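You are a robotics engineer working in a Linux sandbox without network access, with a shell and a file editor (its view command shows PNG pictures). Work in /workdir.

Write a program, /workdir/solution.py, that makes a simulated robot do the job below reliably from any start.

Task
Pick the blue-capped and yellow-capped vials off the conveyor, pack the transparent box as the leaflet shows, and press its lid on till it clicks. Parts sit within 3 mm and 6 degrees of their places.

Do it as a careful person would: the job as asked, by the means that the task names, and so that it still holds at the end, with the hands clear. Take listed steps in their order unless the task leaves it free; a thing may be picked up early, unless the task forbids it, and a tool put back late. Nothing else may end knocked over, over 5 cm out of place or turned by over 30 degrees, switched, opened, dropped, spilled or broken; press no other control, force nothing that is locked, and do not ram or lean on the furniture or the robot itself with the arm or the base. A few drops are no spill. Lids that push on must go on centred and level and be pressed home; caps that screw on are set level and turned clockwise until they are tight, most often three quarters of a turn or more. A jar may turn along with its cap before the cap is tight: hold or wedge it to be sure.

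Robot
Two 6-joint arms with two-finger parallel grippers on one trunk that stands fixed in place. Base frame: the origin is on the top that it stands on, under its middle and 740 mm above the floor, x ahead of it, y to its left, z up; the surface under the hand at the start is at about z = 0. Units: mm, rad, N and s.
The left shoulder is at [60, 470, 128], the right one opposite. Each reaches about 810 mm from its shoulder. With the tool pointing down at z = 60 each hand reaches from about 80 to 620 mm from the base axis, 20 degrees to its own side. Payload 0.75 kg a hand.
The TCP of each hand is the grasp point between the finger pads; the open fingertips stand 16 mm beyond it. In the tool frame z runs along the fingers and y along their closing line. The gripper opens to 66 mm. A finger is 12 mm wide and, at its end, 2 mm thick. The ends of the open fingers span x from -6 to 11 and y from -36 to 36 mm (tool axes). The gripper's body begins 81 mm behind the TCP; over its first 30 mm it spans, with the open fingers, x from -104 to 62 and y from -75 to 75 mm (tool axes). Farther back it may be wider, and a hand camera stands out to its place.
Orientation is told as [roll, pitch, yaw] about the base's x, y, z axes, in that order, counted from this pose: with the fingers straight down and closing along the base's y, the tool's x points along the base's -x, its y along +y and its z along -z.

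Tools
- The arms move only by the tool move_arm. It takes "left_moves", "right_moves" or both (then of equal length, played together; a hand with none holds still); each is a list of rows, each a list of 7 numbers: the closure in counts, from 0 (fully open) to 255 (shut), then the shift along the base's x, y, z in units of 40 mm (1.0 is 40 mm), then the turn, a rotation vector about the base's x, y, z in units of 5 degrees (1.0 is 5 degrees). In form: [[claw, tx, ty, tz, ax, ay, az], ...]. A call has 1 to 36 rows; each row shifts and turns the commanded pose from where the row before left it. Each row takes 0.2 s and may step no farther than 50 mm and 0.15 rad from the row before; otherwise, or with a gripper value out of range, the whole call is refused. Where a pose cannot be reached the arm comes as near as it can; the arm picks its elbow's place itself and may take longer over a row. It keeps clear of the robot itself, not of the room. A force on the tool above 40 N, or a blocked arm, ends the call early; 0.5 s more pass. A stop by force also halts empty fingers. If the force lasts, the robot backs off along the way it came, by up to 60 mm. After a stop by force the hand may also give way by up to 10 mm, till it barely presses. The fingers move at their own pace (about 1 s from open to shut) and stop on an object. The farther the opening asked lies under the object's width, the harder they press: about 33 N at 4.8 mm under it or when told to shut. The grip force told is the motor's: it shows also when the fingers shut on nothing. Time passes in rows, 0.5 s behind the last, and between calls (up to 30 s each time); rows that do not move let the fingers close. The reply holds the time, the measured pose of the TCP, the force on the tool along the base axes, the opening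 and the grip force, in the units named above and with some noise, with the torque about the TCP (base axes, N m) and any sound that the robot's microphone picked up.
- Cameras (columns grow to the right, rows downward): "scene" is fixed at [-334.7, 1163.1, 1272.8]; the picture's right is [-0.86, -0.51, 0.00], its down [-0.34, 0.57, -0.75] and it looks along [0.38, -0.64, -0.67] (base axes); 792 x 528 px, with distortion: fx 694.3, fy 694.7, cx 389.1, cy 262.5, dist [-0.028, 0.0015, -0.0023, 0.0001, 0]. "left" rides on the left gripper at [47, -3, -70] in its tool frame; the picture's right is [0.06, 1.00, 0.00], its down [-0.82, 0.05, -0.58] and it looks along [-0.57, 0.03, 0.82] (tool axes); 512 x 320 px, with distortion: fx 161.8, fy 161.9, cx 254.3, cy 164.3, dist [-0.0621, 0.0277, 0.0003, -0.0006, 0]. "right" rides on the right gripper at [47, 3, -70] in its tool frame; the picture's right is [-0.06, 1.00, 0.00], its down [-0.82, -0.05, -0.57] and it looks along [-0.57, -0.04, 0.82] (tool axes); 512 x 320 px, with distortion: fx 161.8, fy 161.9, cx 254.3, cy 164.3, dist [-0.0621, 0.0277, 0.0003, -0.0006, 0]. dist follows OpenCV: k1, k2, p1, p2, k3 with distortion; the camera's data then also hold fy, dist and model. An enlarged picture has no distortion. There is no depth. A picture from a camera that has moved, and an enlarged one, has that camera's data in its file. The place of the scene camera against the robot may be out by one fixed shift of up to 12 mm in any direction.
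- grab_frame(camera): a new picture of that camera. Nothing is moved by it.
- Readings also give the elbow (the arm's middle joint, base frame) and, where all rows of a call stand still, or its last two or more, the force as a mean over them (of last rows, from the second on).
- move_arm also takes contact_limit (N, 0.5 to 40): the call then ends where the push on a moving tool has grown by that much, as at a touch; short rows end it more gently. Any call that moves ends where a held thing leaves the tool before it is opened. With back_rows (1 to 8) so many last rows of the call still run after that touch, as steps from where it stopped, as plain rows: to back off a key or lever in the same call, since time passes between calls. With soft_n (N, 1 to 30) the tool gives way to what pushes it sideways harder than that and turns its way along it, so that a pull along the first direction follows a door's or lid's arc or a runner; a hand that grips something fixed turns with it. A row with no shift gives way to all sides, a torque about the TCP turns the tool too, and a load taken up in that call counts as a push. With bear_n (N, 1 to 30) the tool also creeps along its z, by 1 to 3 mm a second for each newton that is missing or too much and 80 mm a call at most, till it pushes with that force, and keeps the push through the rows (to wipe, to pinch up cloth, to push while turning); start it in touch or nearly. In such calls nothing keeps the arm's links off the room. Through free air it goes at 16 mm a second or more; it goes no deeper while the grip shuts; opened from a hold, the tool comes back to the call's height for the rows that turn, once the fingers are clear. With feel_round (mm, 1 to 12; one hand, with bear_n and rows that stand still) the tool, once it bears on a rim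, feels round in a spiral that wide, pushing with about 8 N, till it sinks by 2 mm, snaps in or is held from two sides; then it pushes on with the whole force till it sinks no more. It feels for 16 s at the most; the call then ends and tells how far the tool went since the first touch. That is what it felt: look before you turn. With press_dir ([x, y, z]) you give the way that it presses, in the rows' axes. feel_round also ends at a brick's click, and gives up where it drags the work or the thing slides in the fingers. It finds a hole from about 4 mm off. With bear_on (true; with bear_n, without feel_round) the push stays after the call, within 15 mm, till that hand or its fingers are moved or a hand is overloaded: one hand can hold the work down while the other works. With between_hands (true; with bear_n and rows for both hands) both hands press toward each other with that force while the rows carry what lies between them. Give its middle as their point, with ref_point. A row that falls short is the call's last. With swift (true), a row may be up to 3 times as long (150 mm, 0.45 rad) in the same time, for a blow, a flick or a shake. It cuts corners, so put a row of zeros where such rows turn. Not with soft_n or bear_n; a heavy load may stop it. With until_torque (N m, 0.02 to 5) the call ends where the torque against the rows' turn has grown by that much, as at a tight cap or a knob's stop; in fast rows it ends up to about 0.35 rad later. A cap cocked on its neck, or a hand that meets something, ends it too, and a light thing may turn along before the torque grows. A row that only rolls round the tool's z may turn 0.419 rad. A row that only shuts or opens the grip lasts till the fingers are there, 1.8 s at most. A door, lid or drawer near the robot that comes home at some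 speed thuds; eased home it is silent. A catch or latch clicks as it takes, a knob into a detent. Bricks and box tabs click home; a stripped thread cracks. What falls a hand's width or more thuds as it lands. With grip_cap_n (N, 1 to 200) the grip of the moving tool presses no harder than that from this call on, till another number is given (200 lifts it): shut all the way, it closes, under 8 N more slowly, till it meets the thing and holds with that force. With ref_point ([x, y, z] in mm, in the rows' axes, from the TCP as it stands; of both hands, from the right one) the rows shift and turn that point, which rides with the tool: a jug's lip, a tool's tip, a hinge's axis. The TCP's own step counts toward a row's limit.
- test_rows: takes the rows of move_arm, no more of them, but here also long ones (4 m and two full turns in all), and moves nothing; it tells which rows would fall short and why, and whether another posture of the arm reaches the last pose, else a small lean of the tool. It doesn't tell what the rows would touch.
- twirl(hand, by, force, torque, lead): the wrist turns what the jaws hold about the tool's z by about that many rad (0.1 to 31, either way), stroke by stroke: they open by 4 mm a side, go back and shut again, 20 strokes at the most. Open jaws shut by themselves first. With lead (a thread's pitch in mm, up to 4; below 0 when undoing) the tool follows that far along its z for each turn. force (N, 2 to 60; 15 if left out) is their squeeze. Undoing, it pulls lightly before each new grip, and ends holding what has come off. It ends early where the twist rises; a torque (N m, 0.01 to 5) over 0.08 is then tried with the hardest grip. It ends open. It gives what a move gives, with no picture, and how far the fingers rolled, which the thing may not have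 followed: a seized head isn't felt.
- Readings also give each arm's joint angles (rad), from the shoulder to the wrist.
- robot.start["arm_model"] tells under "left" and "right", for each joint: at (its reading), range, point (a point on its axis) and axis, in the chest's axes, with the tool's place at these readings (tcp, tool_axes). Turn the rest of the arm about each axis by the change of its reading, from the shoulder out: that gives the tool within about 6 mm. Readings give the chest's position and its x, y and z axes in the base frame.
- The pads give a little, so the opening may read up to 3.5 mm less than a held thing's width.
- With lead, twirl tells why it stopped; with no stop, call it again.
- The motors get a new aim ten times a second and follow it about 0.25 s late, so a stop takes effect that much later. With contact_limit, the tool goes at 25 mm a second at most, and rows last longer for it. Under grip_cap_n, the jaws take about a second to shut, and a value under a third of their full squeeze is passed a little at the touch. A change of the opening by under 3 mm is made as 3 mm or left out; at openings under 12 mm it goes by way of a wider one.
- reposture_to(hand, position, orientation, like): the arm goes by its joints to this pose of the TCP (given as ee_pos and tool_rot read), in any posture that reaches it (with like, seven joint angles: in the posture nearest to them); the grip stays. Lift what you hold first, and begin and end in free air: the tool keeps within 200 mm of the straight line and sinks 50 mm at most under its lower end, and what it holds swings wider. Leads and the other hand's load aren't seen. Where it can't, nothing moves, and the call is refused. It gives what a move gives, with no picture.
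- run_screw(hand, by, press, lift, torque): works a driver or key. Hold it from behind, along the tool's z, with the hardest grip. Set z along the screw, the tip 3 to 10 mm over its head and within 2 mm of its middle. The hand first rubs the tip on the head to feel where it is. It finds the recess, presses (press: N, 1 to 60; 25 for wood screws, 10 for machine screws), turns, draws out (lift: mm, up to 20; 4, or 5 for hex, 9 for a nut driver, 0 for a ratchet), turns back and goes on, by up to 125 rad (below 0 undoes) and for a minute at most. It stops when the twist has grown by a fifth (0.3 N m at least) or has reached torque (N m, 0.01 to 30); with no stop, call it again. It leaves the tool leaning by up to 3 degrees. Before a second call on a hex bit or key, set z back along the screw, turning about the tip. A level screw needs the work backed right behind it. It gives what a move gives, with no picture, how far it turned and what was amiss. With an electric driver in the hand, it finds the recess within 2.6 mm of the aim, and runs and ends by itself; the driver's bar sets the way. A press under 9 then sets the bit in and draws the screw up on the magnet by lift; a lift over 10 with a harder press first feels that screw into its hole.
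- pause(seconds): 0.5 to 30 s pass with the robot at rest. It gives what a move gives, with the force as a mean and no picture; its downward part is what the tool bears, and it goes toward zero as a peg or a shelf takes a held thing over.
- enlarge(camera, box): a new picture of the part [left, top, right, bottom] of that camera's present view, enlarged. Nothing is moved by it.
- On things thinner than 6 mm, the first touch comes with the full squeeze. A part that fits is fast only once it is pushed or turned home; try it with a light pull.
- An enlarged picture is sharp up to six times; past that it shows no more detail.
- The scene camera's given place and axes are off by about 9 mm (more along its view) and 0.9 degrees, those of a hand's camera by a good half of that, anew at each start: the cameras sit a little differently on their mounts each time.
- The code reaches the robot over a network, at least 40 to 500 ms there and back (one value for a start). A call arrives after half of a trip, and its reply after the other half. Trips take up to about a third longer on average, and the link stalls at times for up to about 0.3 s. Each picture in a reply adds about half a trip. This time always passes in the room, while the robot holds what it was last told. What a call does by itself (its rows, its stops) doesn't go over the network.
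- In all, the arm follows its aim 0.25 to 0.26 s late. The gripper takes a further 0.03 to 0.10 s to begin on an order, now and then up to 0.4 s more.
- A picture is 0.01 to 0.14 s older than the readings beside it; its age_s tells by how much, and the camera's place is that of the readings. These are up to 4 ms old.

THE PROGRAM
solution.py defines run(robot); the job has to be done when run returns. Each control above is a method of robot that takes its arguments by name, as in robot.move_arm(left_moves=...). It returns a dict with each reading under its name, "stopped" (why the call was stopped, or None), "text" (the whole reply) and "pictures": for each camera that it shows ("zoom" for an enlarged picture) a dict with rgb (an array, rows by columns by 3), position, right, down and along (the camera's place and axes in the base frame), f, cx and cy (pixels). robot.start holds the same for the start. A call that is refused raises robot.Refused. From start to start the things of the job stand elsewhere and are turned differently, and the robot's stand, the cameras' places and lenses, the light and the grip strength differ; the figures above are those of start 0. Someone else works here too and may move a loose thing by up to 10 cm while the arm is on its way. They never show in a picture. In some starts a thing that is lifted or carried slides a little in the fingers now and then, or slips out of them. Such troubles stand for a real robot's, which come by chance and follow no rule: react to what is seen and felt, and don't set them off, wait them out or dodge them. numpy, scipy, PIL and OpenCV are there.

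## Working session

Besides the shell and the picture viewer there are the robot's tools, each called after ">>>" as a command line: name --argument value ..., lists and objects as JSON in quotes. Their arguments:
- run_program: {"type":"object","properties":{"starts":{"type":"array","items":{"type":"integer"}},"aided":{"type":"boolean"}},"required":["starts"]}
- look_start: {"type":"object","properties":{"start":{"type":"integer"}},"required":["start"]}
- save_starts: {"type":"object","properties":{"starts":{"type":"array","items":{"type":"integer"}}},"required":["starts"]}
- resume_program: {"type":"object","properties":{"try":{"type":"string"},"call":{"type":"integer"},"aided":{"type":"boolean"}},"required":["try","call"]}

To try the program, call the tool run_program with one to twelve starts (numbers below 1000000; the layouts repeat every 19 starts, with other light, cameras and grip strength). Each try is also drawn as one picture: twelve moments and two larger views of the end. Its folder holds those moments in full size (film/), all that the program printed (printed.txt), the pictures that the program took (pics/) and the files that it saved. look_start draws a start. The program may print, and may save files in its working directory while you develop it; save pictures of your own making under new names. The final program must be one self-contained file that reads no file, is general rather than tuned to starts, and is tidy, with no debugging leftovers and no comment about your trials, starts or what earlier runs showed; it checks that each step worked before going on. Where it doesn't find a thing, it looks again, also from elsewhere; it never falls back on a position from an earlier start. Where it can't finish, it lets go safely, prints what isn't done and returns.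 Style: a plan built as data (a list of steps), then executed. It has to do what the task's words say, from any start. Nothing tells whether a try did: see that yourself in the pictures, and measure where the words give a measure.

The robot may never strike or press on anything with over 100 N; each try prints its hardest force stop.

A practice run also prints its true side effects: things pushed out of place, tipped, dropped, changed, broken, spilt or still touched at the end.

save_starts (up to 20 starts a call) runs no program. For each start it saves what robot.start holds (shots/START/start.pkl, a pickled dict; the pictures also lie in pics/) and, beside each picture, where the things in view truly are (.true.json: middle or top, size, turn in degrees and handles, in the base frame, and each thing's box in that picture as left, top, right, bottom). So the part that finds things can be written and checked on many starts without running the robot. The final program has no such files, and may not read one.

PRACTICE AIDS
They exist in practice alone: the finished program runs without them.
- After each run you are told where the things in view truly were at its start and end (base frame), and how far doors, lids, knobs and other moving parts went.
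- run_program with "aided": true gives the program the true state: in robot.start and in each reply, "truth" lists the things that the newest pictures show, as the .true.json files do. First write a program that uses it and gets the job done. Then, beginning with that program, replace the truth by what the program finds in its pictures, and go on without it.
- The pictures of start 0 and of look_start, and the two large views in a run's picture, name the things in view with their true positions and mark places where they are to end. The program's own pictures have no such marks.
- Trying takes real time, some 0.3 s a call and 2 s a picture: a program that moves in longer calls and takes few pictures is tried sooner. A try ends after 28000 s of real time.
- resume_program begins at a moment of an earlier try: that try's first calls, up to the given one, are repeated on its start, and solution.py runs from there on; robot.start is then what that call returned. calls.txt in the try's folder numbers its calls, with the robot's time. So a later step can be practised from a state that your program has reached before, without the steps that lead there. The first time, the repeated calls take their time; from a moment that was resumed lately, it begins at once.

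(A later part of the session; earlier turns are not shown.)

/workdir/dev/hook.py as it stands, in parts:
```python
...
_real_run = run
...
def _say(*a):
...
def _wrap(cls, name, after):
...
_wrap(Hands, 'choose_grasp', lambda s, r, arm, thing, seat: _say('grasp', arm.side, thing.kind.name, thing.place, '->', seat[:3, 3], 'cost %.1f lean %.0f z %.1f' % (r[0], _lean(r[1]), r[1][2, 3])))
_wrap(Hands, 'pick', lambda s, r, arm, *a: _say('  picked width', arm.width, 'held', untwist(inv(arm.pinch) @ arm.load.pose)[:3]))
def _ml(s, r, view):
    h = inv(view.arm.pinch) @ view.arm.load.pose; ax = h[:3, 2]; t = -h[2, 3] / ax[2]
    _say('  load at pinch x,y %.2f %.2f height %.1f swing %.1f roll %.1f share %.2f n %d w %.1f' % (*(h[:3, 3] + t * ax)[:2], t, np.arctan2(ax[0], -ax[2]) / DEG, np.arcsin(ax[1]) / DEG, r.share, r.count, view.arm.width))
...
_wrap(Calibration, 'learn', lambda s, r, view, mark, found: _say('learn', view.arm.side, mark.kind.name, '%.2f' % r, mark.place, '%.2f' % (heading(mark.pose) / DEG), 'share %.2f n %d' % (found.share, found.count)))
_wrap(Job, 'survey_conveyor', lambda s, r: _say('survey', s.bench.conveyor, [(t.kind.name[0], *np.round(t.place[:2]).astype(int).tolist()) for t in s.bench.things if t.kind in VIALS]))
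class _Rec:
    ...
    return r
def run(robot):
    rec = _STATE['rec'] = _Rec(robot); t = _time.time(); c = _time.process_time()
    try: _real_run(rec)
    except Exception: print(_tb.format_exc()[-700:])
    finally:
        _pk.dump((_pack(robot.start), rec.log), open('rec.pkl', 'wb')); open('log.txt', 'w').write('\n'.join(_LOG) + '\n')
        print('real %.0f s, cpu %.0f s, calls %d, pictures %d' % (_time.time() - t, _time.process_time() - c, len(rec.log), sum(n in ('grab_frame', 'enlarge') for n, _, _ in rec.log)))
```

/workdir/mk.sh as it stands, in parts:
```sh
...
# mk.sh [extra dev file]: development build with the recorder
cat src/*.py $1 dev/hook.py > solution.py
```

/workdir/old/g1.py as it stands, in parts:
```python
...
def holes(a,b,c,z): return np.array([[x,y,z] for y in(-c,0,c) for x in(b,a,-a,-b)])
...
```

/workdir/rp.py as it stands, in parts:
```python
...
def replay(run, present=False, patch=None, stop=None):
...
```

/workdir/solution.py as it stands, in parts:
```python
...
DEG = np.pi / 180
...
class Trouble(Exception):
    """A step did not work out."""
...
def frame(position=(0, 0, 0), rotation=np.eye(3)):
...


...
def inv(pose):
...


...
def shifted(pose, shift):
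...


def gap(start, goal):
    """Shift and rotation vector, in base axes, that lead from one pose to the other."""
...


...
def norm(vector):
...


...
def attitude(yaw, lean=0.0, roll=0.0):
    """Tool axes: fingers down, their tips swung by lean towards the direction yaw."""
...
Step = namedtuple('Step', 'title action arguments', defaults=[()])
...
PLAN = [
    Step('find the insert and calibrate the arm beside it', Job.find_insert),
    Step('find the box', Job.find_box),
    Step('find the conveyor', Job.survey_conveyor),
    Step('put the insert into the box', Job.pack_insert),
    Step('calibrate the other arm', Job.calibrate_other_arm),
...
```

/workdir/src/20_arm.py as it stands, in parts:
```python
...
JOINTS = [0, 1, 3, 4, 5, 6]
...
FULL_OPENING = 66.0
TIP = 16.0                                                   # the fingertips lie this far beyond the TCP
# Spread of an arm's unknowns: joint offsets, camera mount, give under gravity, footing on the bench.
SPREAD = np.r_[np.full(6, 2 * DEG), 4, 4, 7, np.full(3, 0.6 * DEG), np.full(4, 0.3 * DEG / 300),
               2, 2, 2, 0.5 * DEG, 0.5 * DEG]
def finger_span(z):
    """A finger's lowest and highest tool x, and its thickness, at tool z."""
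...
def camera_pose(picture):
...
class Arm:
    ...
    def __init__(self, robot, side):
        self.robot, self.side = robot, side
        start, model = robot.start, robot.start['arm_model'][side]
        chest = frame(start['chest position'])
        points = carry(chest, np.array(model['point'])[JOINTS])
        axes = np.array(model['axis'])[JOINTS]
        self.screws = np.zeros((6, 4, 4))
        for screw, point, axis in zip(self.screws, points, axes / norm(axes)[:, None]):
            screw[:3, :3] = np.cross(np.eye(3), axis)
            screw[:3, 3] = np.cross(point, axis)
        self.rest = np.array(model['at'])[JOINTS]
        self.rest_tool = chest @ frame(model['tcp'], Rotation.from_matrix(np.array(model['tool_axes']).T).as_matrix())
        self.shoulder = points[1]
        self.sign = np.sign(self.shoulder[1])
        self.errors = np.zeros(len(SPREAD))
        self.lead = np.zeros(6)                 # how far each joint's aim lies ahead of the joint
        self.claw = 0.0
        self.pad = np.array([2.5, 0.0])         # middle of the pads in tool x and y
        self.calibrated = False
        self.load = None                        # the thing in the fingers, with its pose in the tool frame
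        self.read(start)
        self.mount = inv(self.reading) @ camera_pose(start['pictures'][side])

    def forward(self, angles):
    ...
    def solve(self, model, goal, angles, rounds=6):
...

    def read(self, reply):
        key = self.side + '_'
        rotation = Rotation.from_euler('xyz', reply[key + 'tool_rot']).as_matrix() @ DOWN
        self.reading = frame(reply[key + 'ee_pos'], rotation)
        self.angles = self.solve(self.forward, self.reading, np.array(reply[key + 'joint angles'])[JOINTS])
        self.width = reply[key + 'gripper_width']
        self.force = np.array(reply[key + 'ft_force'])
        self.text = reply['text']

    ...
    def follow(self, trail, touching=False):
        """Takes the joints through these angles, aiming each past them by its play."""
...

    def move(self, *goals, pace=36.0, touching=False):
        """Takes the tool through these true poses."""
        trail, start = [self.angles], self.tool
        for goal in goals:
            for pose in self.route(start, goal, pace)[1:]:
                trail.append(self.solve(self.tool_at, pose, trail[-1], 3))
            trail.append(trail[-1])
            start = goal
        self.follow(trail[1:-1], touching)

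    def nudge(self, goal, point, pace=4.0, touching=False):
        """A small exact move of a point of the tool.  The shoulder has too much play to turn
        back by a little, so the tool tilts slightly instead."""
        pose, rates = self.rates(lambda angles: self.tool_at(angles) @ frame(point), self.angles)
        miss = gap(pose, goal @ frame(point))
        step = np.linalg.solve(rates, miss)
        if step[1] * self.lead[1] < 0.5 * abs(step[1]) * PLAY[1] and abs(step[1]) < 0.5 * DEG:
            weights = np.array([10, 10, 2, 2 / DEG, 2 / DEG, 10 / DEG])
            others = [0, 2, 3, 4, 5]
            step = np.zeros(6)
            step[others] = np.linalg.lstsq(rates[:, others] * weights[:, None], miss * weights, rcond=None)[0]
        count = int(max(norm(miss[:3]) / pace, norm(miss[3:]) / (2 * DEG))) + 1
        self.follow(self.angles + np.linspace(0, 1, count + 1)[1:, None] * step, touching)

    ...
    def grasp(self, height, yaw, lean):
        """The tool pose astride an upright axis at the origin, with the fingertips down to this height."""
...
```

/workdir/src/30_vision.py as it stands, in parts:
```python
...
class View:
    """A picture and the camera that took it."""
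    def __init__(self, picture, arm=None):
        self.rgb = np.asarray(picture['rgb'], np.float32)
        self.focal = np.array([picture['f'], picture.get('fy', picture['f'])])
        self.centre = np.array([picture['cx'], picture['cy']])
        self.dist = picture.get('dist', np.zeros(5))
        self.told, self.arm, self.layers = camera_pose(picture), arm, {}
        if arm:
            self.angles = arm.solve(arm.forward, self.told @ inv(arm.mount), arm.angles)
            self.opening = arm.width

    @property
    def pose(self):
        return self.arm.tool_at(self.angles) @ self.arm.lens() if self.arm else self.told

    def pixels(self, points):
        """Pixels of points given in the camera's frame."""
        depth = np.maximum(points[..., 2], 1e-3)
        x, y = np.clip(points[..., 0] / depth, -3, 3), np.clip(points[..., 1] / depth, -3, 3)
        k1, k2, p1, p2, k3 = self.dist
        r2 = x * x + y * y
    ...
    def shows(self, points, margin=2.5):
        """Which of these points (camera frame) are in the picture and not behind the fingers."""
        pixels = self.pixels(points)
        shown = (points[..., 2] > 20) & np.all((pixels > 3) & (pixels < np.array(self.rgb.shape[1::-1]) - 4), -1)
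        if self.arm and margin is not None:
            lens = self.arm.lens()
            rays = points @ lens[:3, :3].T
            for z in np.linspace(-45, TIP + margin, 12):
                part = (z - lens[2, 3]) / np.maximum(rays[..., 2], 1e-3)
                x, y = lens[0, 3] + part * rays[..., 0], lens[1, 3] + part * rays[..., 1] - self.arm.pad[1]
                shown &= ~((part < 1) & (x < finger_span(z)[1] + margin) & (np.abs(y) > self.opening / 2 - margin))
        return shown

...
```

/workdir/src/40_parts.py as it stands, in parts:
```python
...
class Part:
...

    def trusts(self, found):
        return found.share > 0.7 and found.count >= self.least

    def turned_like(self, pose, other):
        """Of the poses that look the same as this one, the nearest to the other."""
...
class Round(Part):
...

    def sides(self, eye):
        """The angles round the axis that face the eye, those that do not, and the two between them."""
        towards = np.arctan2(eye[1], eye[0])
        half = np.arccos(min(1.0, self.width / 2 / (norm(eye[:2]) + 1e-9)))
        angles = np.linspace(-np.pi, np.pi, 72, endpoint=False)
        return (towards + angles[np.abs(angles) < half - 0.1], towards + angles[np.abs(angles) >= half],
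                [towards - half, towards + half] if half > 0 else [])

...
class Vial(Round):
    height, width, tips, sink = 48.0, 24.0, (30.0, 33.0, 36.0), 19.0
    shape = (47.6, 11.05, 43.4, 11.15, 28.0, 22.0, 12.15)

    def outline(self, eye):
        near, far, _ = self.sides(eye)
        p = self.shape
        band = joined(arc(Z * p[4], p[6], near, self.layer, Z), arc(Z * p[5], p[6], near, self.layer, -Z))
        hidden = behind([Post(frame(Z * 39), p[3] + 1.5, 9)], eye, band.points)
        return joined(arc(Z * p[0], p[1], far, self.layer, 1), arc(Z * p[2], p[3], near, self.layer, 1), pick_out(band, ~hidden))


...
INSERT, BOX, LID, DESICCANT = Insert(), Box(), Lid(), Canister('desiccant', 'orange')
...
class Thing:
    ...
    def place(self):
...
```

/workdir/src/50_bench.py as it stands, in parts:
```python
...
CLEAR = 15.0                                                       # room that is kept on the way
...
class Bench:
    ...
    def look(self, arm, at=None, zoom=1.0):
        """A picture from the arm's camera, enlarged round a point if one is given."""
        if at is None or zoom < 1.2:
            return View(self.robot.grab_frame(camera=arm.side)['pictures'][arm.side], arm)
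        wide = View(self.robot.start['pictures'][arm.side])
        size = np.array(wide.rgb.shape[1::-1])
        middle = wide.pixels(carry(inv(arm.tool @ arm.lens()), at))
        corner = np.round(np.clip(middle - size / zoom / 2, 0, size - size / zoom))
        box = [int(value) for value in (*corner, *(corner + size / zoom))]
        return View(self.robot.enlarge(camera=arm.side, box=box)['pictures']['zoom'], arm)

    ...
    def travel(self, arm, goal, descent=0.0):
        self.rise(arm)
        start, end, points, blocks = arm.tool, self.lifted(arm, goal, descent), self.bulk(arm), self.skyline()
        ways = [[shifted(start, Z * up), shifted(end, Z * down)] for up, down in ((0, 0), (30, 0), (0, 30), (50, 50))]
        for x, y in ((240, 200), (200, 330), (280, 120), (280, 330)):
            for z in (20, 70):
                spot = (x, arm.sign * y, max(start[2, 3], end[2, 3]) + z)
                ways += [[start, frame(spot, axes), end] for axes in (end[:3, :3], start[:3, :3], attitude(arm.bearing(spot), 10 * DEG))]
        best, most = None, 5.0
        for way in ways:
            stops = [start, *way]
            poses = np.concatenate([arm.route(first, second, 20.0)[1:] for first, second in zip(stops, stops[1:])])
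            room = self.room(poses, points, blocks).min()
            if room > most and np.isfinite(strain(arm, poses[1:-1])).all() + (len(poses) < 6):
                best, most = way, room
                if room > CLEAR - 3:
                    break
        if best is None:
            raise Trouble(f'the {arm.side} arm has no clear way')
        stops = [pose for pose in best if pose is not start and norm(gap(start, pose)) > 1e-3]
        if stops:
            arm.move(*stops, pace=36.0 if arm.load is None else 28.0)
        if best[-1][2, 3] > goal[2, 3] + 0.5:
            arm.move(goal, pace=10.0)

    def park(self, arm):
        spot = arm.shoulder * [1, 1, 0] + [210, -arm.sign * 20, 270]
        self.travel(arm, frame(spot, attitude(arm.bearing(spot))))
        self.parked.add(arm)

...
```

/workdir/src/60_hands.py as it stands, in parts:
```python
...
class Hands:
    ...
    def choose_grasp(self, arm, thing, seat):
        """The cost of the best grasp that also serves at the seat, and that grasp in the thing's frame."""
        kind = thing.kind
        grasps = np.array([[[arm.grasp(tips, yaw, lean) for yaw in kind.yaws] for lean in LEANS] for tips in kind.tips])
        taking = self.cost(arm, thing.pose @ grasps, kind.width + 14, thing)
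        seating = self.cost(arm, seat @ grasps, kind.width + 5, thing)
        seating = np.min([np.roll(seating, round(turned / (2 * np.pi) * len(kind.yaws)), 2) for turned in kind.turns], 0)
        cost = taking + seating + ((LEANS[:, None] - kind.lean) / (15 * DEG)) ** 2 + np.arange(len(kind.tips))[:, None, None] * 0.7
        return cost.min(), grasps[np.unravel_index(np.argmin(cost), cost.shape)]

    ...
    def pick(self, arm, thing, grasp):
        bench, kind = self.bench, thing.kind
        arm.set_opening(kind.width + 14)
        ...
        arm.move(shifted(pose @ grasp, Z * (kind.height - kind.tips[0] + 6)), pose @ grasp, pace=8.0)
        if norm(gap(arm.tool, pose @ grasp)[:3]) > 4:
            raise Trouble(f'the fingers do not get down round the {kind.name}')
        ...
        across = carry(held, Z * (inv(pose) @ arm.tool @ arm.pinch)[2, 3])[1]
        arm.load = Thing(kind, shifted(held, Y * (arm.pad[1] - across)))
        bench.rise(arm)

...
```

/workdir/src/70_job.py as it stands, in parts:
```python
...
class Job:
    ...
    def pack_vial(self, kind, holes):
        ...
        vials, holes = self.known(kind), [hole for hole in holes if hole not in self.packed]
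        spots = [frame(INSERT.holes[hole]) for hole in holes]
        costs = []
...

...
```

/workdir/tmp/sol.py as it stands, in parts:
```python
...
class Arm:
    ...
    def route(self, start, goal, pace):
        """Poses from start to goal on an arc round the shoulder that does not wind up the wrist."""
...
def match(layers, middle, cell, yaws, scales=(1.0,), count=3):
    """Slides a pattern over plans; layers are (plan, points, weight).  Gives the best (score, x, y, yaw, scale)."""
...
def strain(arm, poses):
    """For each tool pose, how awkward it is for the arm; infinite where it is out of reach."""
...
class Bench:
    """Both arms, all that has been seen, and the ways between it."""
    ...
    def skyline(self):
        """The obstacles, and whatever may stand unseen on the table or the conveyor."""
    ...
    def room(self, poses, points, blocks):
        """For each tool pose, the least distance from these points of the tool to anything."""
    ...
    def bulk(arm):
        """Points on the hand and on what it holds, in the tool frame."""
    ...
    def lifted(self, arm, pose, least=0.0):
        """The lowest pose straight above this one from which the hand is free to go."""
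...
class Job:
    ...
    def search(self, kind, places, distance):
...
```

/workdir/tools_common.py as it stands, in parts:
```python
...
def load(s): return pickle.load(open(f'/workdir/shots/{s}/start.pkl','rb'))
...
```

```bash
cd /workdir && cat > t13.py <<'E'
from rp import *
def patch(m):
    ot=m.Bench.travel
    def travel(s,arm,goal,descent=0.0):
        start=arm.tool; pts=s.bulk(arm); blocks=s.skyline(); end=s.lifted(arm,goal,descent)
        P=arm.route(start,end,20.)
        i=m._STATE['rec'].i
        if i<40: print(i,arm.side,start[:3,3],end[:3,3],'room',np.round(s.room(P,pts,blocks)).astype(int).min(),'strain',''.join('.' if np.isfinite(x) else 'X' for x in m.strain(arm,P)))
        ot(s,arm,goal,descent)
    m.Bench.travel=travel
m=replay(sys.argv[1],patch=patch,stop=41)
E
python3 t13.py 016_start18
```

```text
0 right [ 329.9 -130.2  246.8] [ 270.1 -450.1  270. ] room 60 strain ......................
1 left [311.4 168.5 265.6] [270.1 449.9 270. ] room 60 strain ...................
3 left [268.6 450.7 274.1] [127.35 232.3  257.15] room 60 strain ................
5 left [127.3 234.2 255.7] [121.81 236.48 226.52] room 60 strain ....
7 left [124.76 232.79 225.78] [206.46 176.32 193.59] room 52 strain ................
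9 left [208.47 175.94 192.85] [ 27.62 195.9  306.67] room 8 strain .............
11 left [ 30.61 195.76 308.91] [304.7  355.61 239.55] room 22 strain ..XXXXXXXXXXXXXXXX..
find the insert and calibrate the arm beside it: the left arm has no clear way
13 right [ 267.1 -450.1  273.4] [ 270.1 -450.1  270. ] room 60 strain ..
14 left [ 30.71 195.96 309.01] [270.1 449.9 270. ] room 27 strain ....................................
17 left [268.29 451.3  271.11] [127.52 235.97 262.76] room 60 strain ................
19 left [123.5 236.1 261.9] [134.35 225.44 226.52] room 60 strain ....
21 left [137.42 224.25 223.32] [ 63.46 212.39 213.4 ] room 45 strain ........................
23 left [ 63.57 214.86 215.84] [219.   165.28 193.59] room 32 strain XXX........
26 left [221.52 163.13 191.23] [317.24 344.57 239.55] room 50 strain .............
28 left [319.79 345.12 239.07] [202.   275.95 315.39] room 60 strain ..........
30 left [201.06 276.41 318.7 ] [207.32 344.48 296.8 ] room 60 strain ........................
32 left [206.81 344.35 297.69] [ 22.58 221.38 194.63] room 46 strain ...............
34 left [ 19.59 219.93 192.82] [184.51 354.53 297.96] room 43 strain ........................
36 left [186.08 355.86 300.17] [173.34 169.83 211.17] room 60 strain .............
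38 left [174.65 170.02 205.91] [207.24 115.53 310.45] room 54 strain ......................
```

```bash
cd /workdir && python3 - <<'E'
s=open('src/20_arm.py').read()
s=s.replace('''TIP = 16.0                                                   # the fingertips lie this far beyond the TCP
''','''TIP = 16.0                                                   # the fingertips lie this far beyond the TCP
PINCH = frame((2.5, 0.0, TIP - 7))                           # amid the part of the pads that grips
''')
s=s.replace('''        self.pad = np.array([2.5, 0.0])         # middle of the pads in tool x and y
''','')
s=s.replace('''        self.rest = np.array(model['at'])[JOINTS]
''','''        self.rest = np.array(model['at'])[JOINTS]
        self.limits = np.array(model['range'])[JOINTS]
        self.limits[[2, 4], 0] = 0.12           # neither the elbow nor the wrist is to be straightened
''')
s=s.replace('''        self.mount = inv(self.reading) @ camera_pose(start['pictures'][side])
''','''        self.wide = View(start['pictures'][side])
        self.mount = frame((47.25, -2.8 * self.sign, -70.0), (inv(self.reading) @ self.wide.told)[:3, :3])
        self.drift = (self.reading @ self.mount - self.wide.told)[:3, 3]     # the pictures' places are all off by this
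''')
s=s.replace('''        self.angles = self.solve(self.forward, self.reading, np.array(reply[key + 'joint angles'])[JOINTS])
''','''        self.angles = self.blend(np.array(reply[key + 'joint angles'])[JOINTS], self.reading)
''')
s=s.replace('''    def read(self, reply):''','''    def blend(self, angles, pose):
        """The joint angles that best agree with noisy readings of themselves and of the tool's pose."""
        model, rates = self.rates(self.forward, angles)
        weights = 1 / np.repeat([0.12, 0.05 * DEG], 3)
        rates = rates * weights[:, None]
        return angles + np.linalg.solve(rates.T @ rates + np.eye(6) / (0.04 * DEG) ** 2, rates.T @ (gap(model, pose) * weights))

    def read(self, reply):''')
i=s.index('    def move(self, *goals'); j=s.index('    def nudge(')
s=s[:i]+'''    def trail(self, goals, pace):
        """The joint angles on the way through these true poses, or None if the arm cannot take it."""
        trail, start = [self.angles], self.tool
        for goal in goals:
            for pose in self.route(start, goal, pace)[1:]:
                angles = self.solve(self.tool_at, pose, trail[-1], 4)
                beyond = np.abs(angles - self.limits.mean(1)) - np.ptp(self.limits, axis=1) / 2 + 0.02
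                if (beyond > 0).any() or np.abs(angles - trail[-1]).max() > 0.6:
                    return None
                trail.append(angles)
            trail.append(trail[-1])
            start = goal
        return trail[1:-1]

    def move(self, *goals, pace=36.0, touching=False):
        trail = self.trail(goals, pace)
        if trail is None:
            raise Trouble(f'the {self.side} arm cannot reach there')
        self.follow(trail, touching)

'''+s[j:]
i=s.index('    @property\n    def pinch')
s=s[:i]+'''
def astride(height, yaw, lean):
    """The tool pose astride an upright axis at the origin, with the fingertips down to this height."""
    axes = attitude(yaw, lean)
    corners = np.array([[x, 0, TIP] for x in finger_span(TIP)[:2]]) - PINCH[:3, 3]
    return frame(Z * (height - (corners @ axes[2]).min()), axes) @ inv(PINCH)
'''
open('src/20_arm.py','w').write(s)

s=open('src/30_vision.py').read()
s=s.replace("arm.solve(arm.forward, self.told @ inv(arm.mount), arm.angles)","arm.solve(arm.forward, shifted(self.told, arm.drift) @ inv(arm.mount), arm.angles)")
s=s.replace(" - self.arm.pad[1]","")
open('src/30_vision.py','w').write(s)

s=open('src/50_bench.py').read()
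s=s.replace('''        wide = View(self.robot.start['pictures'][arm.side])
        size = np.array(wide.rgb.shape[1::-1])
        middle = wide.pixels(''','''        size = np.array(arm.wide.rgb.shape[1::-1])
        middle = arm.wide.pixels(''')
i=s.index('        best, most = None, 5.0'); j=s.index('    def park(')
s=s[:i]+'''        best, most, pace = None, 5.0, 36.0 if arm.load is None else 28.0
        for way in ways:
            stops = [start] + [pose for pose in way if norm(gap(start, pose)) > 1e-3]
            poses = np.concatenate([[start]] + [arm.route(first, second, 20.0) for first, second in zip(stops, stops[1:])])
            rooms = self.room(poses, points, blocks)
            if rooms.min() > most and arm.trail(stops[1:], pace) is not None:
                best, most = stops[1:], rooms.min()
                if most > min(CLEAR if arm.calibrated else 2 * CLEAR, rooms[0], rooms[-1]) - 3:
                    break
        if best is None:
            raise Trouble(f'the {arm.side} arm has no clear way')
        if best:
            arm.move(*best, pace=pace)
        if end[2, 3] > goal[2, 3] + 0.5 or (best and best[-1][2, 3] > goal[2, 3] + 0.5):
            arm.move(goal, pace=10.0)

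'''+s[j:]
open('src/50_bench.py','w').write(s)

s=open('src/60_hands.py').read()
s=s.replace('arm.grasp(','astride(').replace('arm.pinch','PINCH').replace("Y * (arm.pad[1] - across)","-Y * across")
s=s.replace('''        if norm(gap(arm.tool, pose @ grasp)[:3]) > 4:''','''        if norm(gap(arm.tool, pose @ grasp)[:3]) > 1.5:
            arm.nudge(pose @ grasp, PINCH[:3, 3])
        if norm(gap(arm.tool, pose @ grasp)[:3]) > 4:''')
open('src/60_hands.py','w').write(s)
s=open('src/70_job.py').read()
s=s.replace('arm.grasp(','astride(').replace("frame(INSERT.holes[hole])","frame(INSERT.holes[hole] + Z * (INSERT.slab - kind.sink))")
open('src/70_job.py','w').write(s)
s=open('src/40_parts.py').read()
s=s.replace("(30.0, 33.0, 36.0), 19.0","(29.0, 32.0, 35.0), 16.0")
s=s.replace('''    def sides(self, eye):''','''    def trusts(self, found):
        return found.share > 0.5 and found.count >= self.least

    def sides(self, eye):''')
open('src/40_parts.py','w').write(s)

s=open('dev/hook.py').read()
s=s.replace('view.arm.pinch','PINCH').replace('arm.pinch','PINCH')
s=s.replace("_wrap(Job, 'survey_conveyor'","#_wrap(Job, 'survey_conveyor'")
s=s.replace('''def run(robot):
    rec = _STATE['rec'] = _Rec(robot); t = _time.time(); c = _time.process_time()
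    try: _real_run(rec)
''','''import io as _io
_KINDS = {k.name: k for k in (INSERT, BOX, LID, DESICCANT, *VIALS)}
class _P(_pk.Pickler):
    def persistent_id(s, o):
        if isinstance(o, Part): return ('kind', o.name)
        if o is _STATE['rec']: return ('robot', '')
        if isinstance(o, type) and globals().get(o.__name__) is o: return ('class', o.__name__)
class _Un(_pk.Unpickler):
    def persistent_load(s, p): return _KINDS[p[1]] if p[0] == 'kind' else _STATE['rec'] if p[0] == 'robot' else globals()[p[1]]
def _stepped(index, step):
    def action(job, *a):
        rec = _STATE['rec']; _say('STEP', index, step.title)
        if isinstance(rec, _Rec):
            f = _io.BytesIO(); _P(f).dump(job); _CK[index] = _CK.get(index) or (len(rec.log), f.getvalue())
        try: step.action(job, *a)
        except Trouble as t:
            _say('TROUBLE', t); raise
        if 'conveyor' in step.title or 'the vials' in step.title: _say('survey', job.bench.conveyor, [(t.kind.name[0], *np.round(t.place[:2]).astype(int).tolist()) for t in job.bench.things if t.kind in VIALS])
    return step._replace(action=action)
_CK = {}
PLAN[:] = [_stepped(i, s) for i, s in enumerate(PLAN)]
_Job = Job
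def run(robot):
    global Job
    rec = _STATE['rec'] = _Rec(robot); t = _time.time(); c = _time.process_time()
    if 'RESUME' in globals():
        import base64, zlib
        job = _Un(_io.BytesIO(zlib.decompress(base64.b64decode(RESUME[1])))).load(); _init = _Job.__init__
        _Job.__init__ = lambda s, r: s.__dict__.update(job.__dict__); del PLAN[:RESUME[0]]
        if 'EXPERIMENT' in globals(): PLAN[:] = [Step('experiment', EXPERIMENT)]
    try: _real_run(rec)
''')
s=s.replace("open('log.txt', 'w')","_pk.dump(_CK, open('ck.pkl', 'wb')); open('log.txt', 'w')")
open('dev/hook.py','w').write(s)
E
cat > mkres.py <<'E'
# mkres.py run step [experiment file]: build a solution that resumes at that step
import sys,pickle,base64,zlib,subprocess
ck=pickle.load(open(f'/workdir/runs/{sys.argv[1]}/ck.pkl','rb')); k=int(sys.argv[2]); call,blob=ck[k]
open('/workdir/tmp/res.py','w').write((open(sys.argv[3]).read() if len(sys.argv)>3 else '')+f'\nRESUME = ({k}, {base64.b64encode(zlib.compress(blob))!r})\n')
subprocess.run(['/workdir/mk.sh','tmp/res.py']); print('resume at call',call)
E
./mk.sh; python3 -c "import ast;ast.parse(open('solution.py').read())"
```

```text
(no output)
```

>>> run_program --starts '[18,0,2,6]'

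```text
start 18: the program ran to its end; ended at 730 s after 383 calls; force stops 0; side effects: none; picture: runs/017_start18/film.png
truly, at the start (base frame, mm): vial insert middle [127.0, 235.0, 19.0], turned -65.0 degrees; blue-capped sample vial middle [435.0, 325.0, 74.0], turned -102.0 degrees; blue-capped sample vial middle [436.0, 265.0, 74.0], turned -87.0 degrees; yellow-capped solvent vial middle [421.0, 383.0, 74.0], turned -111.0 degrees; blue-capped sample vial middle [432.0, 152.0, 74.0], turned -117.0 degrees; blue-capped sample vial middle [421.0, 82.0, 74.0], turned 57.0 degrees; yellow-capped solvent vial middle [429.0, 33.0, 74.0], turned -91.0 degrees; blue-capped sample vial middle [426.0, -26.0, 74.0], turned -84.0 degrees; blue-capped sample vial middle [434.0, -146.0, 74.0], turned -117.0 degrees; yellow-capped solvent vial middle [434.0, -207.0, 74.0], turned -138.0 degrees; blue-capped sample vial middle [428.0, -278.0, 74.0], turned -89.0 degrees; blue-capped sample vial middle [427.0, -325.0, 74.0], turned -108.0 degrees; yellow-capped solvent vial middle [428.0, -387.0, 74.0], turned -125.0 degrees; desiccant canister middle [297.0, -186.0, 16.0], turned 4.0 degrees; transparent lid middle [267.0, -340.0, 16.0], turned 151.0 degrees; red-capped sample vial middle [434.0, -84.0, 74.0], turned -134.0 degrees
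truly, at the end (base frame, mm): vial insert middle [273.0, -23.0, 23.0], turned -90.0 degrees; blue-capped sample vial middle [231.0, 21.0, 31.0], turned -87.0 degrees; blue-capped sample vial middle [313.0, 64.0, 31.0], turned -132.0 degrees; yellow-capped solvent vial middle [272.0, 23.0, 31.0], turned -157.0 degrees; blue-capped sample vial middle [231.0, 64.0, 31.0], turned -163.0 degrees; blue-capped sample vial middle [313.0, 23.0, 31.0], turned 26.0 degrees; yellow-capped solvent vial middle [273.0, 64.0, 31.0], turned -136.0 degrees; blue-capped sample vial middle [313.0, -69.0, 31.0], turned -54.0 degrees; blue-capped sample vial middle [231.0, -110.0, 31.0], turned -73.0 degrees; yellow-capped solvent vial middle [272.0, -110.0, 31.0], turned -94.0 degrees; blue-capped sample vial middle [313.0, -110.0, 31.0], turned -46.0 degrees; blue-capped sample vial middle [231.0, -67.0, 31.0], turned -124.0 degrees; yellow-capped solvent vial middle [272.0, -69.0, 31.0], turned -82.0 degrees; desiccant canister middle [297.0, -186.0, 16.0], turned 4.0 degrees; transparent lid middle [267.0, -340.0, 16.0], turned 151.0 degrees; large transparent box middle [274.0, -25.0, 31.0], turned -90.0 degrees
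real 830 s, cpu 37 s, calls 383, pictures 100

start 0: the program ran to its end; ended at 650 s after 411 calls; force stops 0; side effects: none; picture: runs/017_start0/film.png
truly, at the start (base frame, mm): vial insert middle [243.0, 385.0, 19.0], turned 99.0 degrees; blue-capped sample vial middle [439.0, 426.0, 74.0], turned -99.0 degrees; blue-capped sample vial middle [428.0, 365.0, 74.0], turned -101.0 degrees; yellow-capped solvent vial middle [426.0, 315.0, 74.0], turned -135.0 degrees; blue-capped sample vial middle [432.0, 252.0, 74.0], turned -117.0 degrees; blue-capped sample vial middle [435.0, 195.0, 74.0], turned -50.0 degrees; yellow-capped solvent vial middle [429.0, 133.0, 74.0], turned -91.0 degrees; blue-capped sample vial middle [426.0, 74.0, 74.0], turned -84.0 degrees; blue-capped sample vial middle [434.0, -46.0, 74.0], turned -117.0 degrees; yellow-capped solvent vial middle [434.0, -107.0, 74.0], turned -138.0 degrees; blue-capped sample vial middle [437.0, -333.0, 74.0], turned 63.0 degrees; blue-capped sample vial middle [427.0, -225.0, 74.0], turned -108.0 degrees; yellow-capped solvent vial middle [428.0, -287.0, 74.0], turned -125.0 degrees; desiccant canister middle [125.0, -103.0, 16.0], turned 106.0 degrees; transparent lid middle [229.0, -258.0, 16.0], turned -143.0 degrees; red-capped sample vial middle [434.0, 16.0, 74.0], turned -134.0 degrees
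truly, at the end (base frame, mm): vial insert middle [274.0, 76.0, 23.0], turned 90.0 degrees; blue-capped sample vial middle [316.0, 162.0, 31.0], turned 169.0 degrees; blue-capped sample vial middle [234.0, 163.0, 31.0], turned -176.0 degrees; yellow-capped solvent vial middle [275.0, 162.0, 31.0], turned -179.0 degrees; blue-capped sample vial middle [232.0, 121.0, 31.0], turned -102.0 degrees; blue-capped sample vial middle [314.0, 121.0, 31.0], turned -36.0 degrees; yellow-capped solvent vial middle [273.0, 121.0, 31.0], turned -106.0 degrees; blue-capped sample vial middle [314.0, 31.0, 31.0], turned -69.0 degrees; blue-capped sample vial middle [232.0, 30.0, 31.0], turned -60.0 degrees; yellow-capped solvent vial middle [272.0, 30.0, 31.0], turned -124.0 degrees; blue-capped sample vial middle [232.0, -11.0, 31.0], turned 137.0 degrees; blue-capped sample vial middle [313.0, -11.0, 31.0], turned -48.0 degrees; yellow-capped solvent vial middle [273.0, -11.0, 31.0], turned -81.0 degrees; desiccant canister middle [125.0, -103.0, 16.0], turned 106.0 degrees; transparent lid middle [229.0, -258.0, 16.0], turned -143.0 degrees; large transparent box middle [275.0, 75.0, 31.0], turned -90.0 degrees
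real 793 s, cpu 39 s, calls 411, pictures 106

start 2: the program ran to its end; ended at 472 s after 261 calls; force stops 0; side effects: sv blue is still touched; picture: runs/017_start2/film.png
truly, at the start (base frame, mm): vial insert middle [168.0, 186.0, 19.0], turned 114.0 degrees; blue-capped sample vial middle [421.0, 290.0, 74.0], turned 39.0 degrees; blue-capped sample vial middle [426.0, 176.0, 74.0], turned -102.0 degrees; yellow-capped solvent vial middle [425.0, 116.0, 74.0], turned -135.0 degrees; blue-capped sample vial middle [435.0, 65.0, 74.0], turned -12.0 degrees; blue-capped sample vial middle [435.0, -5.0, 74.0], turned -50.0 degrees; yellow-capped solvent vial middle [432.0, -84.0, 74.0], turned 125.0 degrees; blue-capped sample vial middle [435.0, -135.0, 74.0], turned -86.0 degrees; blue-capped sample vial middle [434.0, -246.0, 74.0], turned -117.0 degrees; yellow-capped solvent vial middle [434.0, -307.0, 74.0], turned -138.0 degrees; blue-capped sample vial middle [430.0, -375.0, 74.0], turned -101.0 degrees; blue-capped sample vial middle [420.0, -474.0, 74.0], turned 30.0 degrees; yellow-capped solvent vial middle [424.0, -517.0, 74.0], turned 10.0 degrees; desiccant canister middle [485.0, -415.0, 16.0], turned -62.0 degrees; transparent lid middle [254.0, -430.0, 16.0], turned -28.0 degrees; red-capped sample vial middle [434.0, -184.0, 74.0], turned -134.0 degrees
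truly, at the end (base frame, mm): vial insert middle [274.0, -123.0, 23.0], turned 90.0 degrees; blue-capped sample vial middle [232.0, -78.0, 31.0], turned -35.0 degrees; blue-capped sample vial middle [426.0, 176.0, 74.0], turned -102.0 degrees; yellow-capped solvent vial middle [273.0, -36.0, 31.0], turned 180.0 degrees; blue-capped sample vial middle [438.0, 63.0, 142.0], turned -11.0 degrees; blue-capped sample vial middle [233.0, -168.0, 31.0], turned 8.0 degrees; yellow-capped solvent vial middle [273.0, -79.0, 31.0], turned 140.0 degrees; blue-capped sample vial middle [435.0, -135.0, 74.0], turned -86.0 degrees; blue-capped sample vial middle [434.0, -246.0, 74.0], turned -117.0 degrees; yellow-capped solvent vial middle [274.0, -168.0, 31.0], turned -108.0 degrees; blue-capped sample vial middle [430.0, -375.0, 74.0], turned -101.0 degrees; blue-capped sample vial middle [420.0, -474.0, 74.0], turned 30.0 degrees; yellow-capped solvent vial middle [273.0, -209.0, 31.0], turned 86.0 degrees; desiccant canister middle [485.0, -415.0, 16.0], turned -62.0 degrees; transparent lid middle [254.0, -430.0, 16.0], turned -28.0 degrees; red-capped sample vial middle [434.0, -184.0, 74.0], turned -134.0 degrees
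put blue-capped vial 3 into an outer row: the blue-capped vial cannot be seated as it is held
t = self.hands.seat(arm, holder, spot)
  File "solution.py", line 1090, in seat
    seat = self.choose_turn(arm, holder.pose @ spot, load)
  File "solution.py", line 1021, in choose_turn
    raise Trouble(f'the {held.kind.name} cannot be seated as it is held')
<run_path>.Trouble: the blue-capped vial cannot be seated as it is held

During handling of the above exception, another exception occurred:

Traceback (most recent call last):
  File "solution.py", line 1349, in run
    try: _real_run(rec)
         ~~~~~~~~~^^^^^
  File "solution.py", line 1273, in run
    job.recover()
    ~~~~~~~~~~~^^
  File "solution.py", line 1242, in recover
    raise SystemError('holding')
SystemError: holding

real 550 s, cpu 32 s, calls 261, pictures 74

start 6: the program ran to its end; ended at 118 s after 49 calls; force stops 0; side effects: sv insert is still touched; picture: runs/017_start6/film.png
truly, at the start (base frame, mm): vial insert middle [68.0, 266.0, 19.0], turned -31.0 degrees; blue-capped sample vial middle [339.0, 408.0, 74.0], turned 121.0 degrees; blue-capped sample vial middle [331.0, 160.0, 74.0], turned -161.0 degrees; yellow-capped solvent vial middle [325.0, 215.0, 74.0], turned -135.0 degrees; blue-capped sample vial middle [320.0, 346.0, 74.0], turned -20.0 degrees; blue-capped sample vial middle [335.0, 95.0, 74.0], turned -50.0 degrees; yellow-capped solvent vial middle [329.0, 33.0, 74.0], turned -91.0 degrees; blue-capped sample vial middle [326.0, -26.0, 74.0], turned -84.0 degrees; blue-capped sample vial middle [339.0, -154.0, 74.0], turned 33.0 degrees; yellow-capped solvent vial middle [334.0, -207.0, 74.0], turned -138.0 degrees; blue-capped sample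 vial middle [325.0, -266.0, 74.0], turned -90.0 degrees; blue-capped sample vial middle [327.0, -325.0, 74.0], turned -108.0 degrees; yellow-capped solvent vial middle [328.0, -387.0, 74.0], turned -125.0 degrees; desiccant canister middle [432.0, -135.0, 16.0], turned 109.0 degrees; transparent lid middle [104.0, -279.0, 16.0], turned -3.0 degrees; red-capped sample vial middle [334.0, -84.0, 74.0], turned -134.0 degrees
truly, at the end (base frame, mm): vial insert middle [172.0, -26.0, 98.0], turned -98.0 degrees; blue-capped sample vial middle [339.0, 408.0, 74.0], turned 121.0 degrees; blue-capped sample vial middle [331.0, 160.0, 74.0], turned -161.0 degrees; yellow-capped solvent vial middle [325.0, 215.0, 74.0], turned -135.0 degrees; blue-capped sample vial middle [320.0, 346.0, 74.0], turned -20.0 degrees; blue-capped sample vial middle [335.0, 95.0, 74.0], turned -50.0 degrees; yellow-capped solvent vial middle [329.0, 33.0, 74.0], turned -91.0 degrees; blue-capped sample vial middle [326.0, -26.0, 74.0], turned -84.0 degrees; blue-capped sample vial middle [339.0, -154.0, 74.0], turned 33.0 degrees; yellow-capped solvent vial middle [334.0, -207.0, 74.0], turned -138.0 degrees; blue-capped sample vial middle [325.0, -266.0, 74.0], turned -90.0 degrees; blue-capped sample vial middle [327.0, -325.0, 74.0], turned -108.0 degrees; yellow-capped solvent vial middle [328.0, -387.0, 74.0], turned -125.0 degrees; desiccant canister middle [432.0, -135.0, 16.0], turned 109.0 degrees; transparent lid middle [104.0, -279.0, 16.0], turned -3.0 degrees; large transparent box middle [175.0, -25.0, 31.0], turned -90.0 degrees
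put the insert into the box: the insert cannot be made out in the fingers
inspect
    held = self.measure_load(view)
  File "solution.py", line 1289, in new
    try: r = old(self, *a, **k)
             ~~~^^^^^^^^^^^^^^^
  File "solution.py", line 1063, in measure_load
    raise Trouble(f'the {kind.name} cannot be made out in the fingers')
<run_path>.Trouble: the insert cannot be made out in the fingers

During handling of the above exception, another exception occurred:

Traceback (most recent call last):
  File "solution.py", line 1349, in run
    try: _real_run(rec)
         ~~~~~~~~~^^^^^
  File "solution.py", line 1273, in run
    job.recover()
    ~~~~~~~~~~~^^
  File "solution.py", line 1242, in recover
    raise SystemError('holding')
SystemError: holding

real 111 s, cpu 15 s, calls 49, pictures 20
```

```bash
cd /workdir; cat > st.py <<'E'
import sys,re,glob,numpy as np
np.set_printoptions(linewidth=200,suppress=True,precision=2)
num=r'-?\d+\.?\d*'
for d in sorted(glob.glob(f'/workdir/runs/{sys.argv[1]}*')):
    L=open(d+'/log.txt').read().split('\n'); print('==',d.split('/')[-1])
    row=None
    for l in L:
        if ' grasp ' in l:
            if row: print(row)
            m=re.match(r'\[(\d+)\] grasp (\w)\w+ (\w).*cost (\S+) lean (\S+) z (\S+)',l); row='%4s %s %s c%s L%s z%s |'%m.groups()
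        elif row is None:
            if 'TROUBLE' in l or '##' in l: print(l[:170])
        elif 'picked' in l: row+=' w'+re.search(r'width (\S+)',l)[1]
        elif 'load at' in l:
            v=[float(x) for x in re.findall(num,l.split('x,y')[1])]
            if '(' not in row or abs(v[3]-last[3])>1.5 or abs(v[2]-last[2])>1 or abs(v[4]-last[4])>1: row+=' (x%.1f y%.1f h%.1f s%.0f r%.1f %.2f)'%tuple(v[:6])
            last=v
        elif 'nudge miss' in l:
            v=[float(x) for x in re.findall(num,l.split('miss')[1])]; row+=' %.1f'%np.hypot(*v[:2])+('[z%+.0f]'%v[2] if abs(v[2])>2.5 else '')
        elif 'inspect' in l:
            v=[float(x) for x in re.findall(num,l.split('off')[1])]; row+=' <%.1f@%.0f>'%(np.hypot(*v[:2]),v[2])
        elif 'TROUBLE' in l or '##' in l: row+='\n      '+l[:170]+'\n      '
    print(row)
E
python3 st.py 017; grep survey runs/017_start*/log.txt | cut -c1-330
```

```text
== 017_start0
  35 l i c0.1 L0 z38.0 | 0.5 w29.9 (x2.3 y-0.5 h30.4 s15 r0.2 0.97) <6.8@85> 0.6[z+3] <0.7@72> 0.6 0.4 1.6[z-4] 1.6[z+4] <1.7@53> 3.0[z+5] 1.5 0.6
  94 r y c0.3 L20 z47.3 | 0.6 w22.3 (x1.1 y0.5 h36.5 s-19 r0.2 0.94) <1.7@42> 0.6 <0.6@27> 2.0 2.2 0.9 3.3[z+6] (x-0.5 y0.5 h37.1 s-26 r-0.1 0.95) <1.7@14> <1.9@38> 1.1 <1.2@28> 0.8[z+6] 1.9 1.7 0.0 <1.3@9> 0.3[z+3] 0.3 0.4
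 129 l y c0.1 L10 z46.4 | w22.3 (x0.2 y-0.0 h37.1 s-9 r-0.3 1.00) <1.6@44> 0.6 <2.6@25> 1.1 1.4 1.5 3.9[z+6] (x-0.7 y0.1 h36.9 s-14 r0.0 1.00) <1.8@14> <2.5@37> 0.7[z+3] <0.7@29> 0.5 0.5 0.2 0.7[z+3] <1.3@10> 0.6 0.4 1.7[z+3]
 164 r y c0.1 L10 z46.4 | 0.5 w22.3 (x0.1 y0.4 h36.2 s-8 r0.3 1.00) <3.4@41> 2.4 <2.2@26> 1.2 1.1 2.1 2.5 <1.8@6> 2.6 2.0
 189 l y c0.0 L10 z46.4 | w22.3 (x0.3 y-0.1 h37.6 s-9 r-0.1 1.00) <2.5@43> 1.1 <1.2@27> 2.3 1.0 1.0 0.6 <0.6@7> 0.5
 213 r b c2.3 L20 z47.3 | 1.3 w22.3 (x0.5 y0.3 h36.3 s-18 r-0.1 0.97) <2.3@48> 1.0 <0.8@27> 1.3 1.4 0.6 1.3[z+3] <1.4@10> 1.3[z+3] 1.1 0.5
 240 l b c0.6 L20 z47.3 | w22.3 (x2.2 y0.1 h34.1 s-17 r-0.2 0.85) <0.4@50> 0.8 (x0.7 y0.1 h36.9 s-18 r-0.2 1.00) <0.4@25> 1.6 1.2[z-3] 0.6[z-3] 2.3[z+6] <2.4@13> <1.2@37> 2.2[z+8] <2.3@35> 1.4[z-3] 2.4[z+3] 2.0[z-3] 0.7 <0.9@7> 0.6
 273 l b c0.2 L10 z46.4 | 1.3 w22.3 (x2.0 y0.1 h35.3 s-8 r-0.2 1.00) <4.8@47> 1.5 <1.4@27> 1.0 0.6 1.0 0.9 <0.8@7> 1.0
 297 l b c1.8 L10 z46.4 | 0.9 w22.3 (x0.2 y-0.2 h36.3 s-8 r0.4 1.00) <1.2@42> 1.4 <1.4@27> 1.9[z-3] 2.4 1.0 0.7 <2.3@10> 1.1
 320 r b c1.8 L10 z52.4 | 0.8 w20.5 (x-0.3 y-0.2 h45.1 s-9 r1.8 0.71) <4.0@40> 1.0 <0.6@27> 2.5 1.9 0.7 1.6 <1.4@8> 0.9
 344 r b c2.1 L10 z52.4 | 0.7 w20.5 (x1.0 y0.5 h43.8 s-8 r-0.2 0.81) <1.8@40> 1.7 <1.3@27> 1.2 2.5 1.5 0.9 <1.0@8> 0.7
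 368 l b c0.7 L10 z46.4 | 1.9 w22.3 (x0.3 y0.2 h37.9 s-9 r-0.1 1.00) <1.4@44> 0.6 <0.3@26> 0.3 1.1 <1.8@9> 1.2
 390 l b c2.1 L10 z52.4 | 2.3 w20.2 (x2.5 y-0.3 h42.2 s-9 r-0.5 1.00) <2.5@43> 0.4 <0.6@28> 2.2 0.3 0.9 <1.0@8> 1.6
== 017_start18
  37 l i c0.9 L10 z39.4 | 0.9 w29.0 (x1.6 y-0.3 h30.0 s-10 r-0.2 0.98) <0.9@80> 1.2 <1.3@68> 0.8 0.7 0.8 1.2[z+6] <1.0@55> <1.4@79> 0.4 <0.3@71> 0.8[z+4] 0.5 1.2 0.7 <0.9@50> 3.4 1.5
 106 l y c1.8 L20 z47.3 | 0.7 w22.5 (x-1.3 y-0.0 h36.4 s-18 r-0.5 1.00) <1.6@46> 0.6 <0.4@27> 1.8 2.1 0.4 0.5 <0.7@6> 0.8
 129 r y c0.1 L10 z46.4 | 0.3 w22.5 (x0.8 y0.1 h37.5 s-8 r-0.2 1.00) <2.7@41> 1.2 <1.4@27> 1.6 1.1 0.9 1.1 <0.9@7> 0.6
 153 l y c0.0 L10 z46.4 | w22.5 (x-0.1 y-0.2 h35.6 s-8 r-0.1 1.00) <0.9@40> 1.5 <1.5@26> 1.4 1.8 1.4 1.3 <0.6@7> 0.5
 176 r y c0.0 L10 z46.4 | w22.5 (x0.4 y0.1 h35.2 s-9 r-0.3 1.00) <4.3@40> 0.2 <0.4@26> 0.9 0.5 1.2 1.0 <0.5@7> 0.9
 199 r b c1.6 L30 z47.6 | 0.3 w22.2 (x1.6 y-0.1 h36.1 s-28 r0.1 0.99) <2.2@43> 2.4 <2.3@26> 0.4 0.6 1.5 1.7 <2.3@9> 1.7
 223 l b c0.6 L20 z47.3 | 1.3 w22.5 (x0.0 y-0.1 h36.8 s-18 r-0.1 0.79) <1.1@46> 1.7 <1.3@27> 2.0 2.2 0.9 0.8 <1.3@7> 0.9
 246 r b c1.2 L10 z46.4 | w22.5 (x0.1 y-0.1 h36.8 s-8 r-0.2 0.97) <1.3@40> 0.3 <0.5@27> 0.9 0.6 0.9 0.8 <0.9@9> 0.3 0.5
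 269 l b c2.7 L10 z52.4 | 0.6 w20.0 (x0.4 y-0.0 h42.5 s-8 r-0.4 0.99) <0.2@43> 0.2 <0.2@27> 0.4 0.3 0.3 <0.9@8> 0.4 0.4
 293 l b c1.2 L10 z46.4 | w22.2 (x-0.3 y0.4 h36.1 s-8 r-0.1 1.00) <0.9@41> 0.4 <0.5@28> 0.6 0.3 1.2 <1.3@7> 1.0
 313 r b c2.9 L10 z52.4 | 0.0 w20.2 (x2.4 y0.4 h42.7 s-9 r-0.1 0.86) <1.8@42> 0.8 <1.1@26> 0.9 0.9 0.2 1.4 <1.1@9> 0.9 1.2
 338 r b c1.3 L10 z49.4 | w20.2 (x0.4 y0.1 h40.7 s-8 r0.1 0.94) <1.3@38> 2.6 <2.3@26> 0.5 0.3 1.1 <0.9@8> 0.5 0.3
 359 l b c1.5 L10 z49.4 | 1.3 w20.5 (x1.1 y-0.2 h40.5 s-9 r0.1 0.99) <1.4@39> 0.9 <0.7@28> 2.1 0.9 0.7 0.5 <0.8@8> 0.6 0.4
== 017_start2
  35 l i c5.1 L30 z40.6 | w28.9 (x0.5 y-0.3 h31.9 s-30 r0.1 0.91) <0.6@81> 0.5 <0.7@71> 1.2 1.6 0.7 0.4 <0.6@49> 2.9
  92 l y c0.9 L10 z46.4 | 0.3 w22.4 (x0.9 y-0.0 h36.3 s-8 r-0.2 1.00) <2.0@40> 0.2 <0.3@28> 1.0 0.8 1.2 0.8[z+3] <1.0@10> 1.6 1.1
 117 r y c0.3 L20 z47.3 | 0.8 w22.4 (x1.4 y0.2 h38.3 s-18 r-0.0 0.82) <0.9@45> 1.2 <1.1@28> 0.7 1.4 2.0[z-3] 2.4[z+7] (x0.4 y0.1 h38.6 s-24 r0.0 0.83) <1.4@14> <2.4@36> 0.3[z+4] <0.5@32> 1.7 2.3 1.3 1.0 <1.3@9> 1.0 0.4 0.6
 154 r y c0.5 L10 z46.4 | w22.4 (x0.6 y0.1 h36.5 s-9 r0.5 1.00) <3.4@45> 1.7 <1.8@26> 2.0 1.3 1.7 0.5 <3.8@8> 2.1
 176 r y c0.0 L10 z46.4 | w22.4 (x-0.3 y0.1 h37.7 s-8 r0.6 0.98) <5.6@43> 1.5 <1.5@28> 1.6 1.7 0.6 1.0 <3.5@7> 1.6
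 197 r b c3.4 L30 z47.6 | 2.5 w22.2 (x2.3 y-0.1 h37.1 s-28 r-0.1 0.97) <1.1@42> 2.2 <2.5@29> 1.5 1.8 1.6 3.1[z+6] (x0.8 y-0.5 h37.9 s-35 r-0.8 0.88) <0.5@14> <0.2@36> 1.0 <1.4@29> 1.1 0.8 0.8 0.9 <2.3@8> 0.4
 231 l b c2.6 L30 z47.6 | w22.4 (x1.2 y-0.1 h36.3 s-28 r-0.0 0.77) <2.3@43> 0.9 <0.3@25> 0.4 0.1 0.8 <1.6@8> 1.8
 252 l b c3.1 L20 z47.3 | 2.4[z-3] w22.4
      [261] TROUBLE the blue-capped vial cannot be seated as it is held
      
== 017_start6
runs/017_start0/log.txt:[35] survey 428.242342812196 [('y', 426, 125), ('b', 422, 66), ('b', 433, 188), ('b', 431, 245), ('y', 425, 308), ('b', 428, 357), ('b', 440, 418)]
runs/017_start0/log.txt:[94] survey 431.9987390297225 [('y', 430, 130), ('b', 426, 70), ('b', 437, 193), ('y', 426, 313), ('b', 432, 249), ('b', 440, 424), ('b', 429, 362), ('y', 432, -109), ('b', 433, -48), ('r', 433, 15), ('y', 425, -288), ('b', 424, -226), ('b', 433, -334)]
runs/017_start18/log.txt:[37] survey 437.08506225015054 [('y', 436, 34), ('b', 442, 269), ('b', 438, 155), ('b', 428, 84), ('y', 426, 386), ('b', 441, 327)]
runs/017_start18/log.txt:[106] survey 429.7372204381942 [('b', 433, 150), ('b', 421, 79), ('y', 424, 380), ('b', 438, 261), ('b', 438, 322), ('y', 430, 32), ('y', 432, -211), ('b', 426, -28), ('b', 432, -149), ('r', 433, -86), ('y', 424, -389), ('b', 425, -280), ('b', 423, -326)]
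runs/017_start2/log.txt:[35] survey 416.51792721172757 [('y', 416, 117), ('b', 412, 293), ('b', 417, 178), ('b', 427, 66)]
runs/017_start2/log.txt:[92] survey 423.1769175828887 [('y', 416, 117), ('b', 416, 178), ('b', 426, 66), ('b', 411, 290), ('y', 423, -81), ('b', 426, -1), ('b', 427, -132), ('r', 425, -181), ('y', 426, -303), ('y', 417, -515), ('b', 426, -241), ('b', 413, -472), ('b', 423, -371)]
runs/017_start6/log.txt:[36] survey 320.34116408912075 [('y', 320, 26), ('y', 320, 209), ('b', 316, -34), ('b', 325, 153), ('b', 327, 88), ('b', 317, 339), ('b', 337, 401)]Traceback (most recent call last):
  File "/workdir/st.py", line 21, in <module>
    v=[float(x) for x in re.findall(num,l.split('off')[1])]; row+=' <%.1f@%.0f>'%(np.hypot(*v[:2]),v[2])
                                        ~~~~~~~~~~~~~~^^^
IndexError: list index out of range
```

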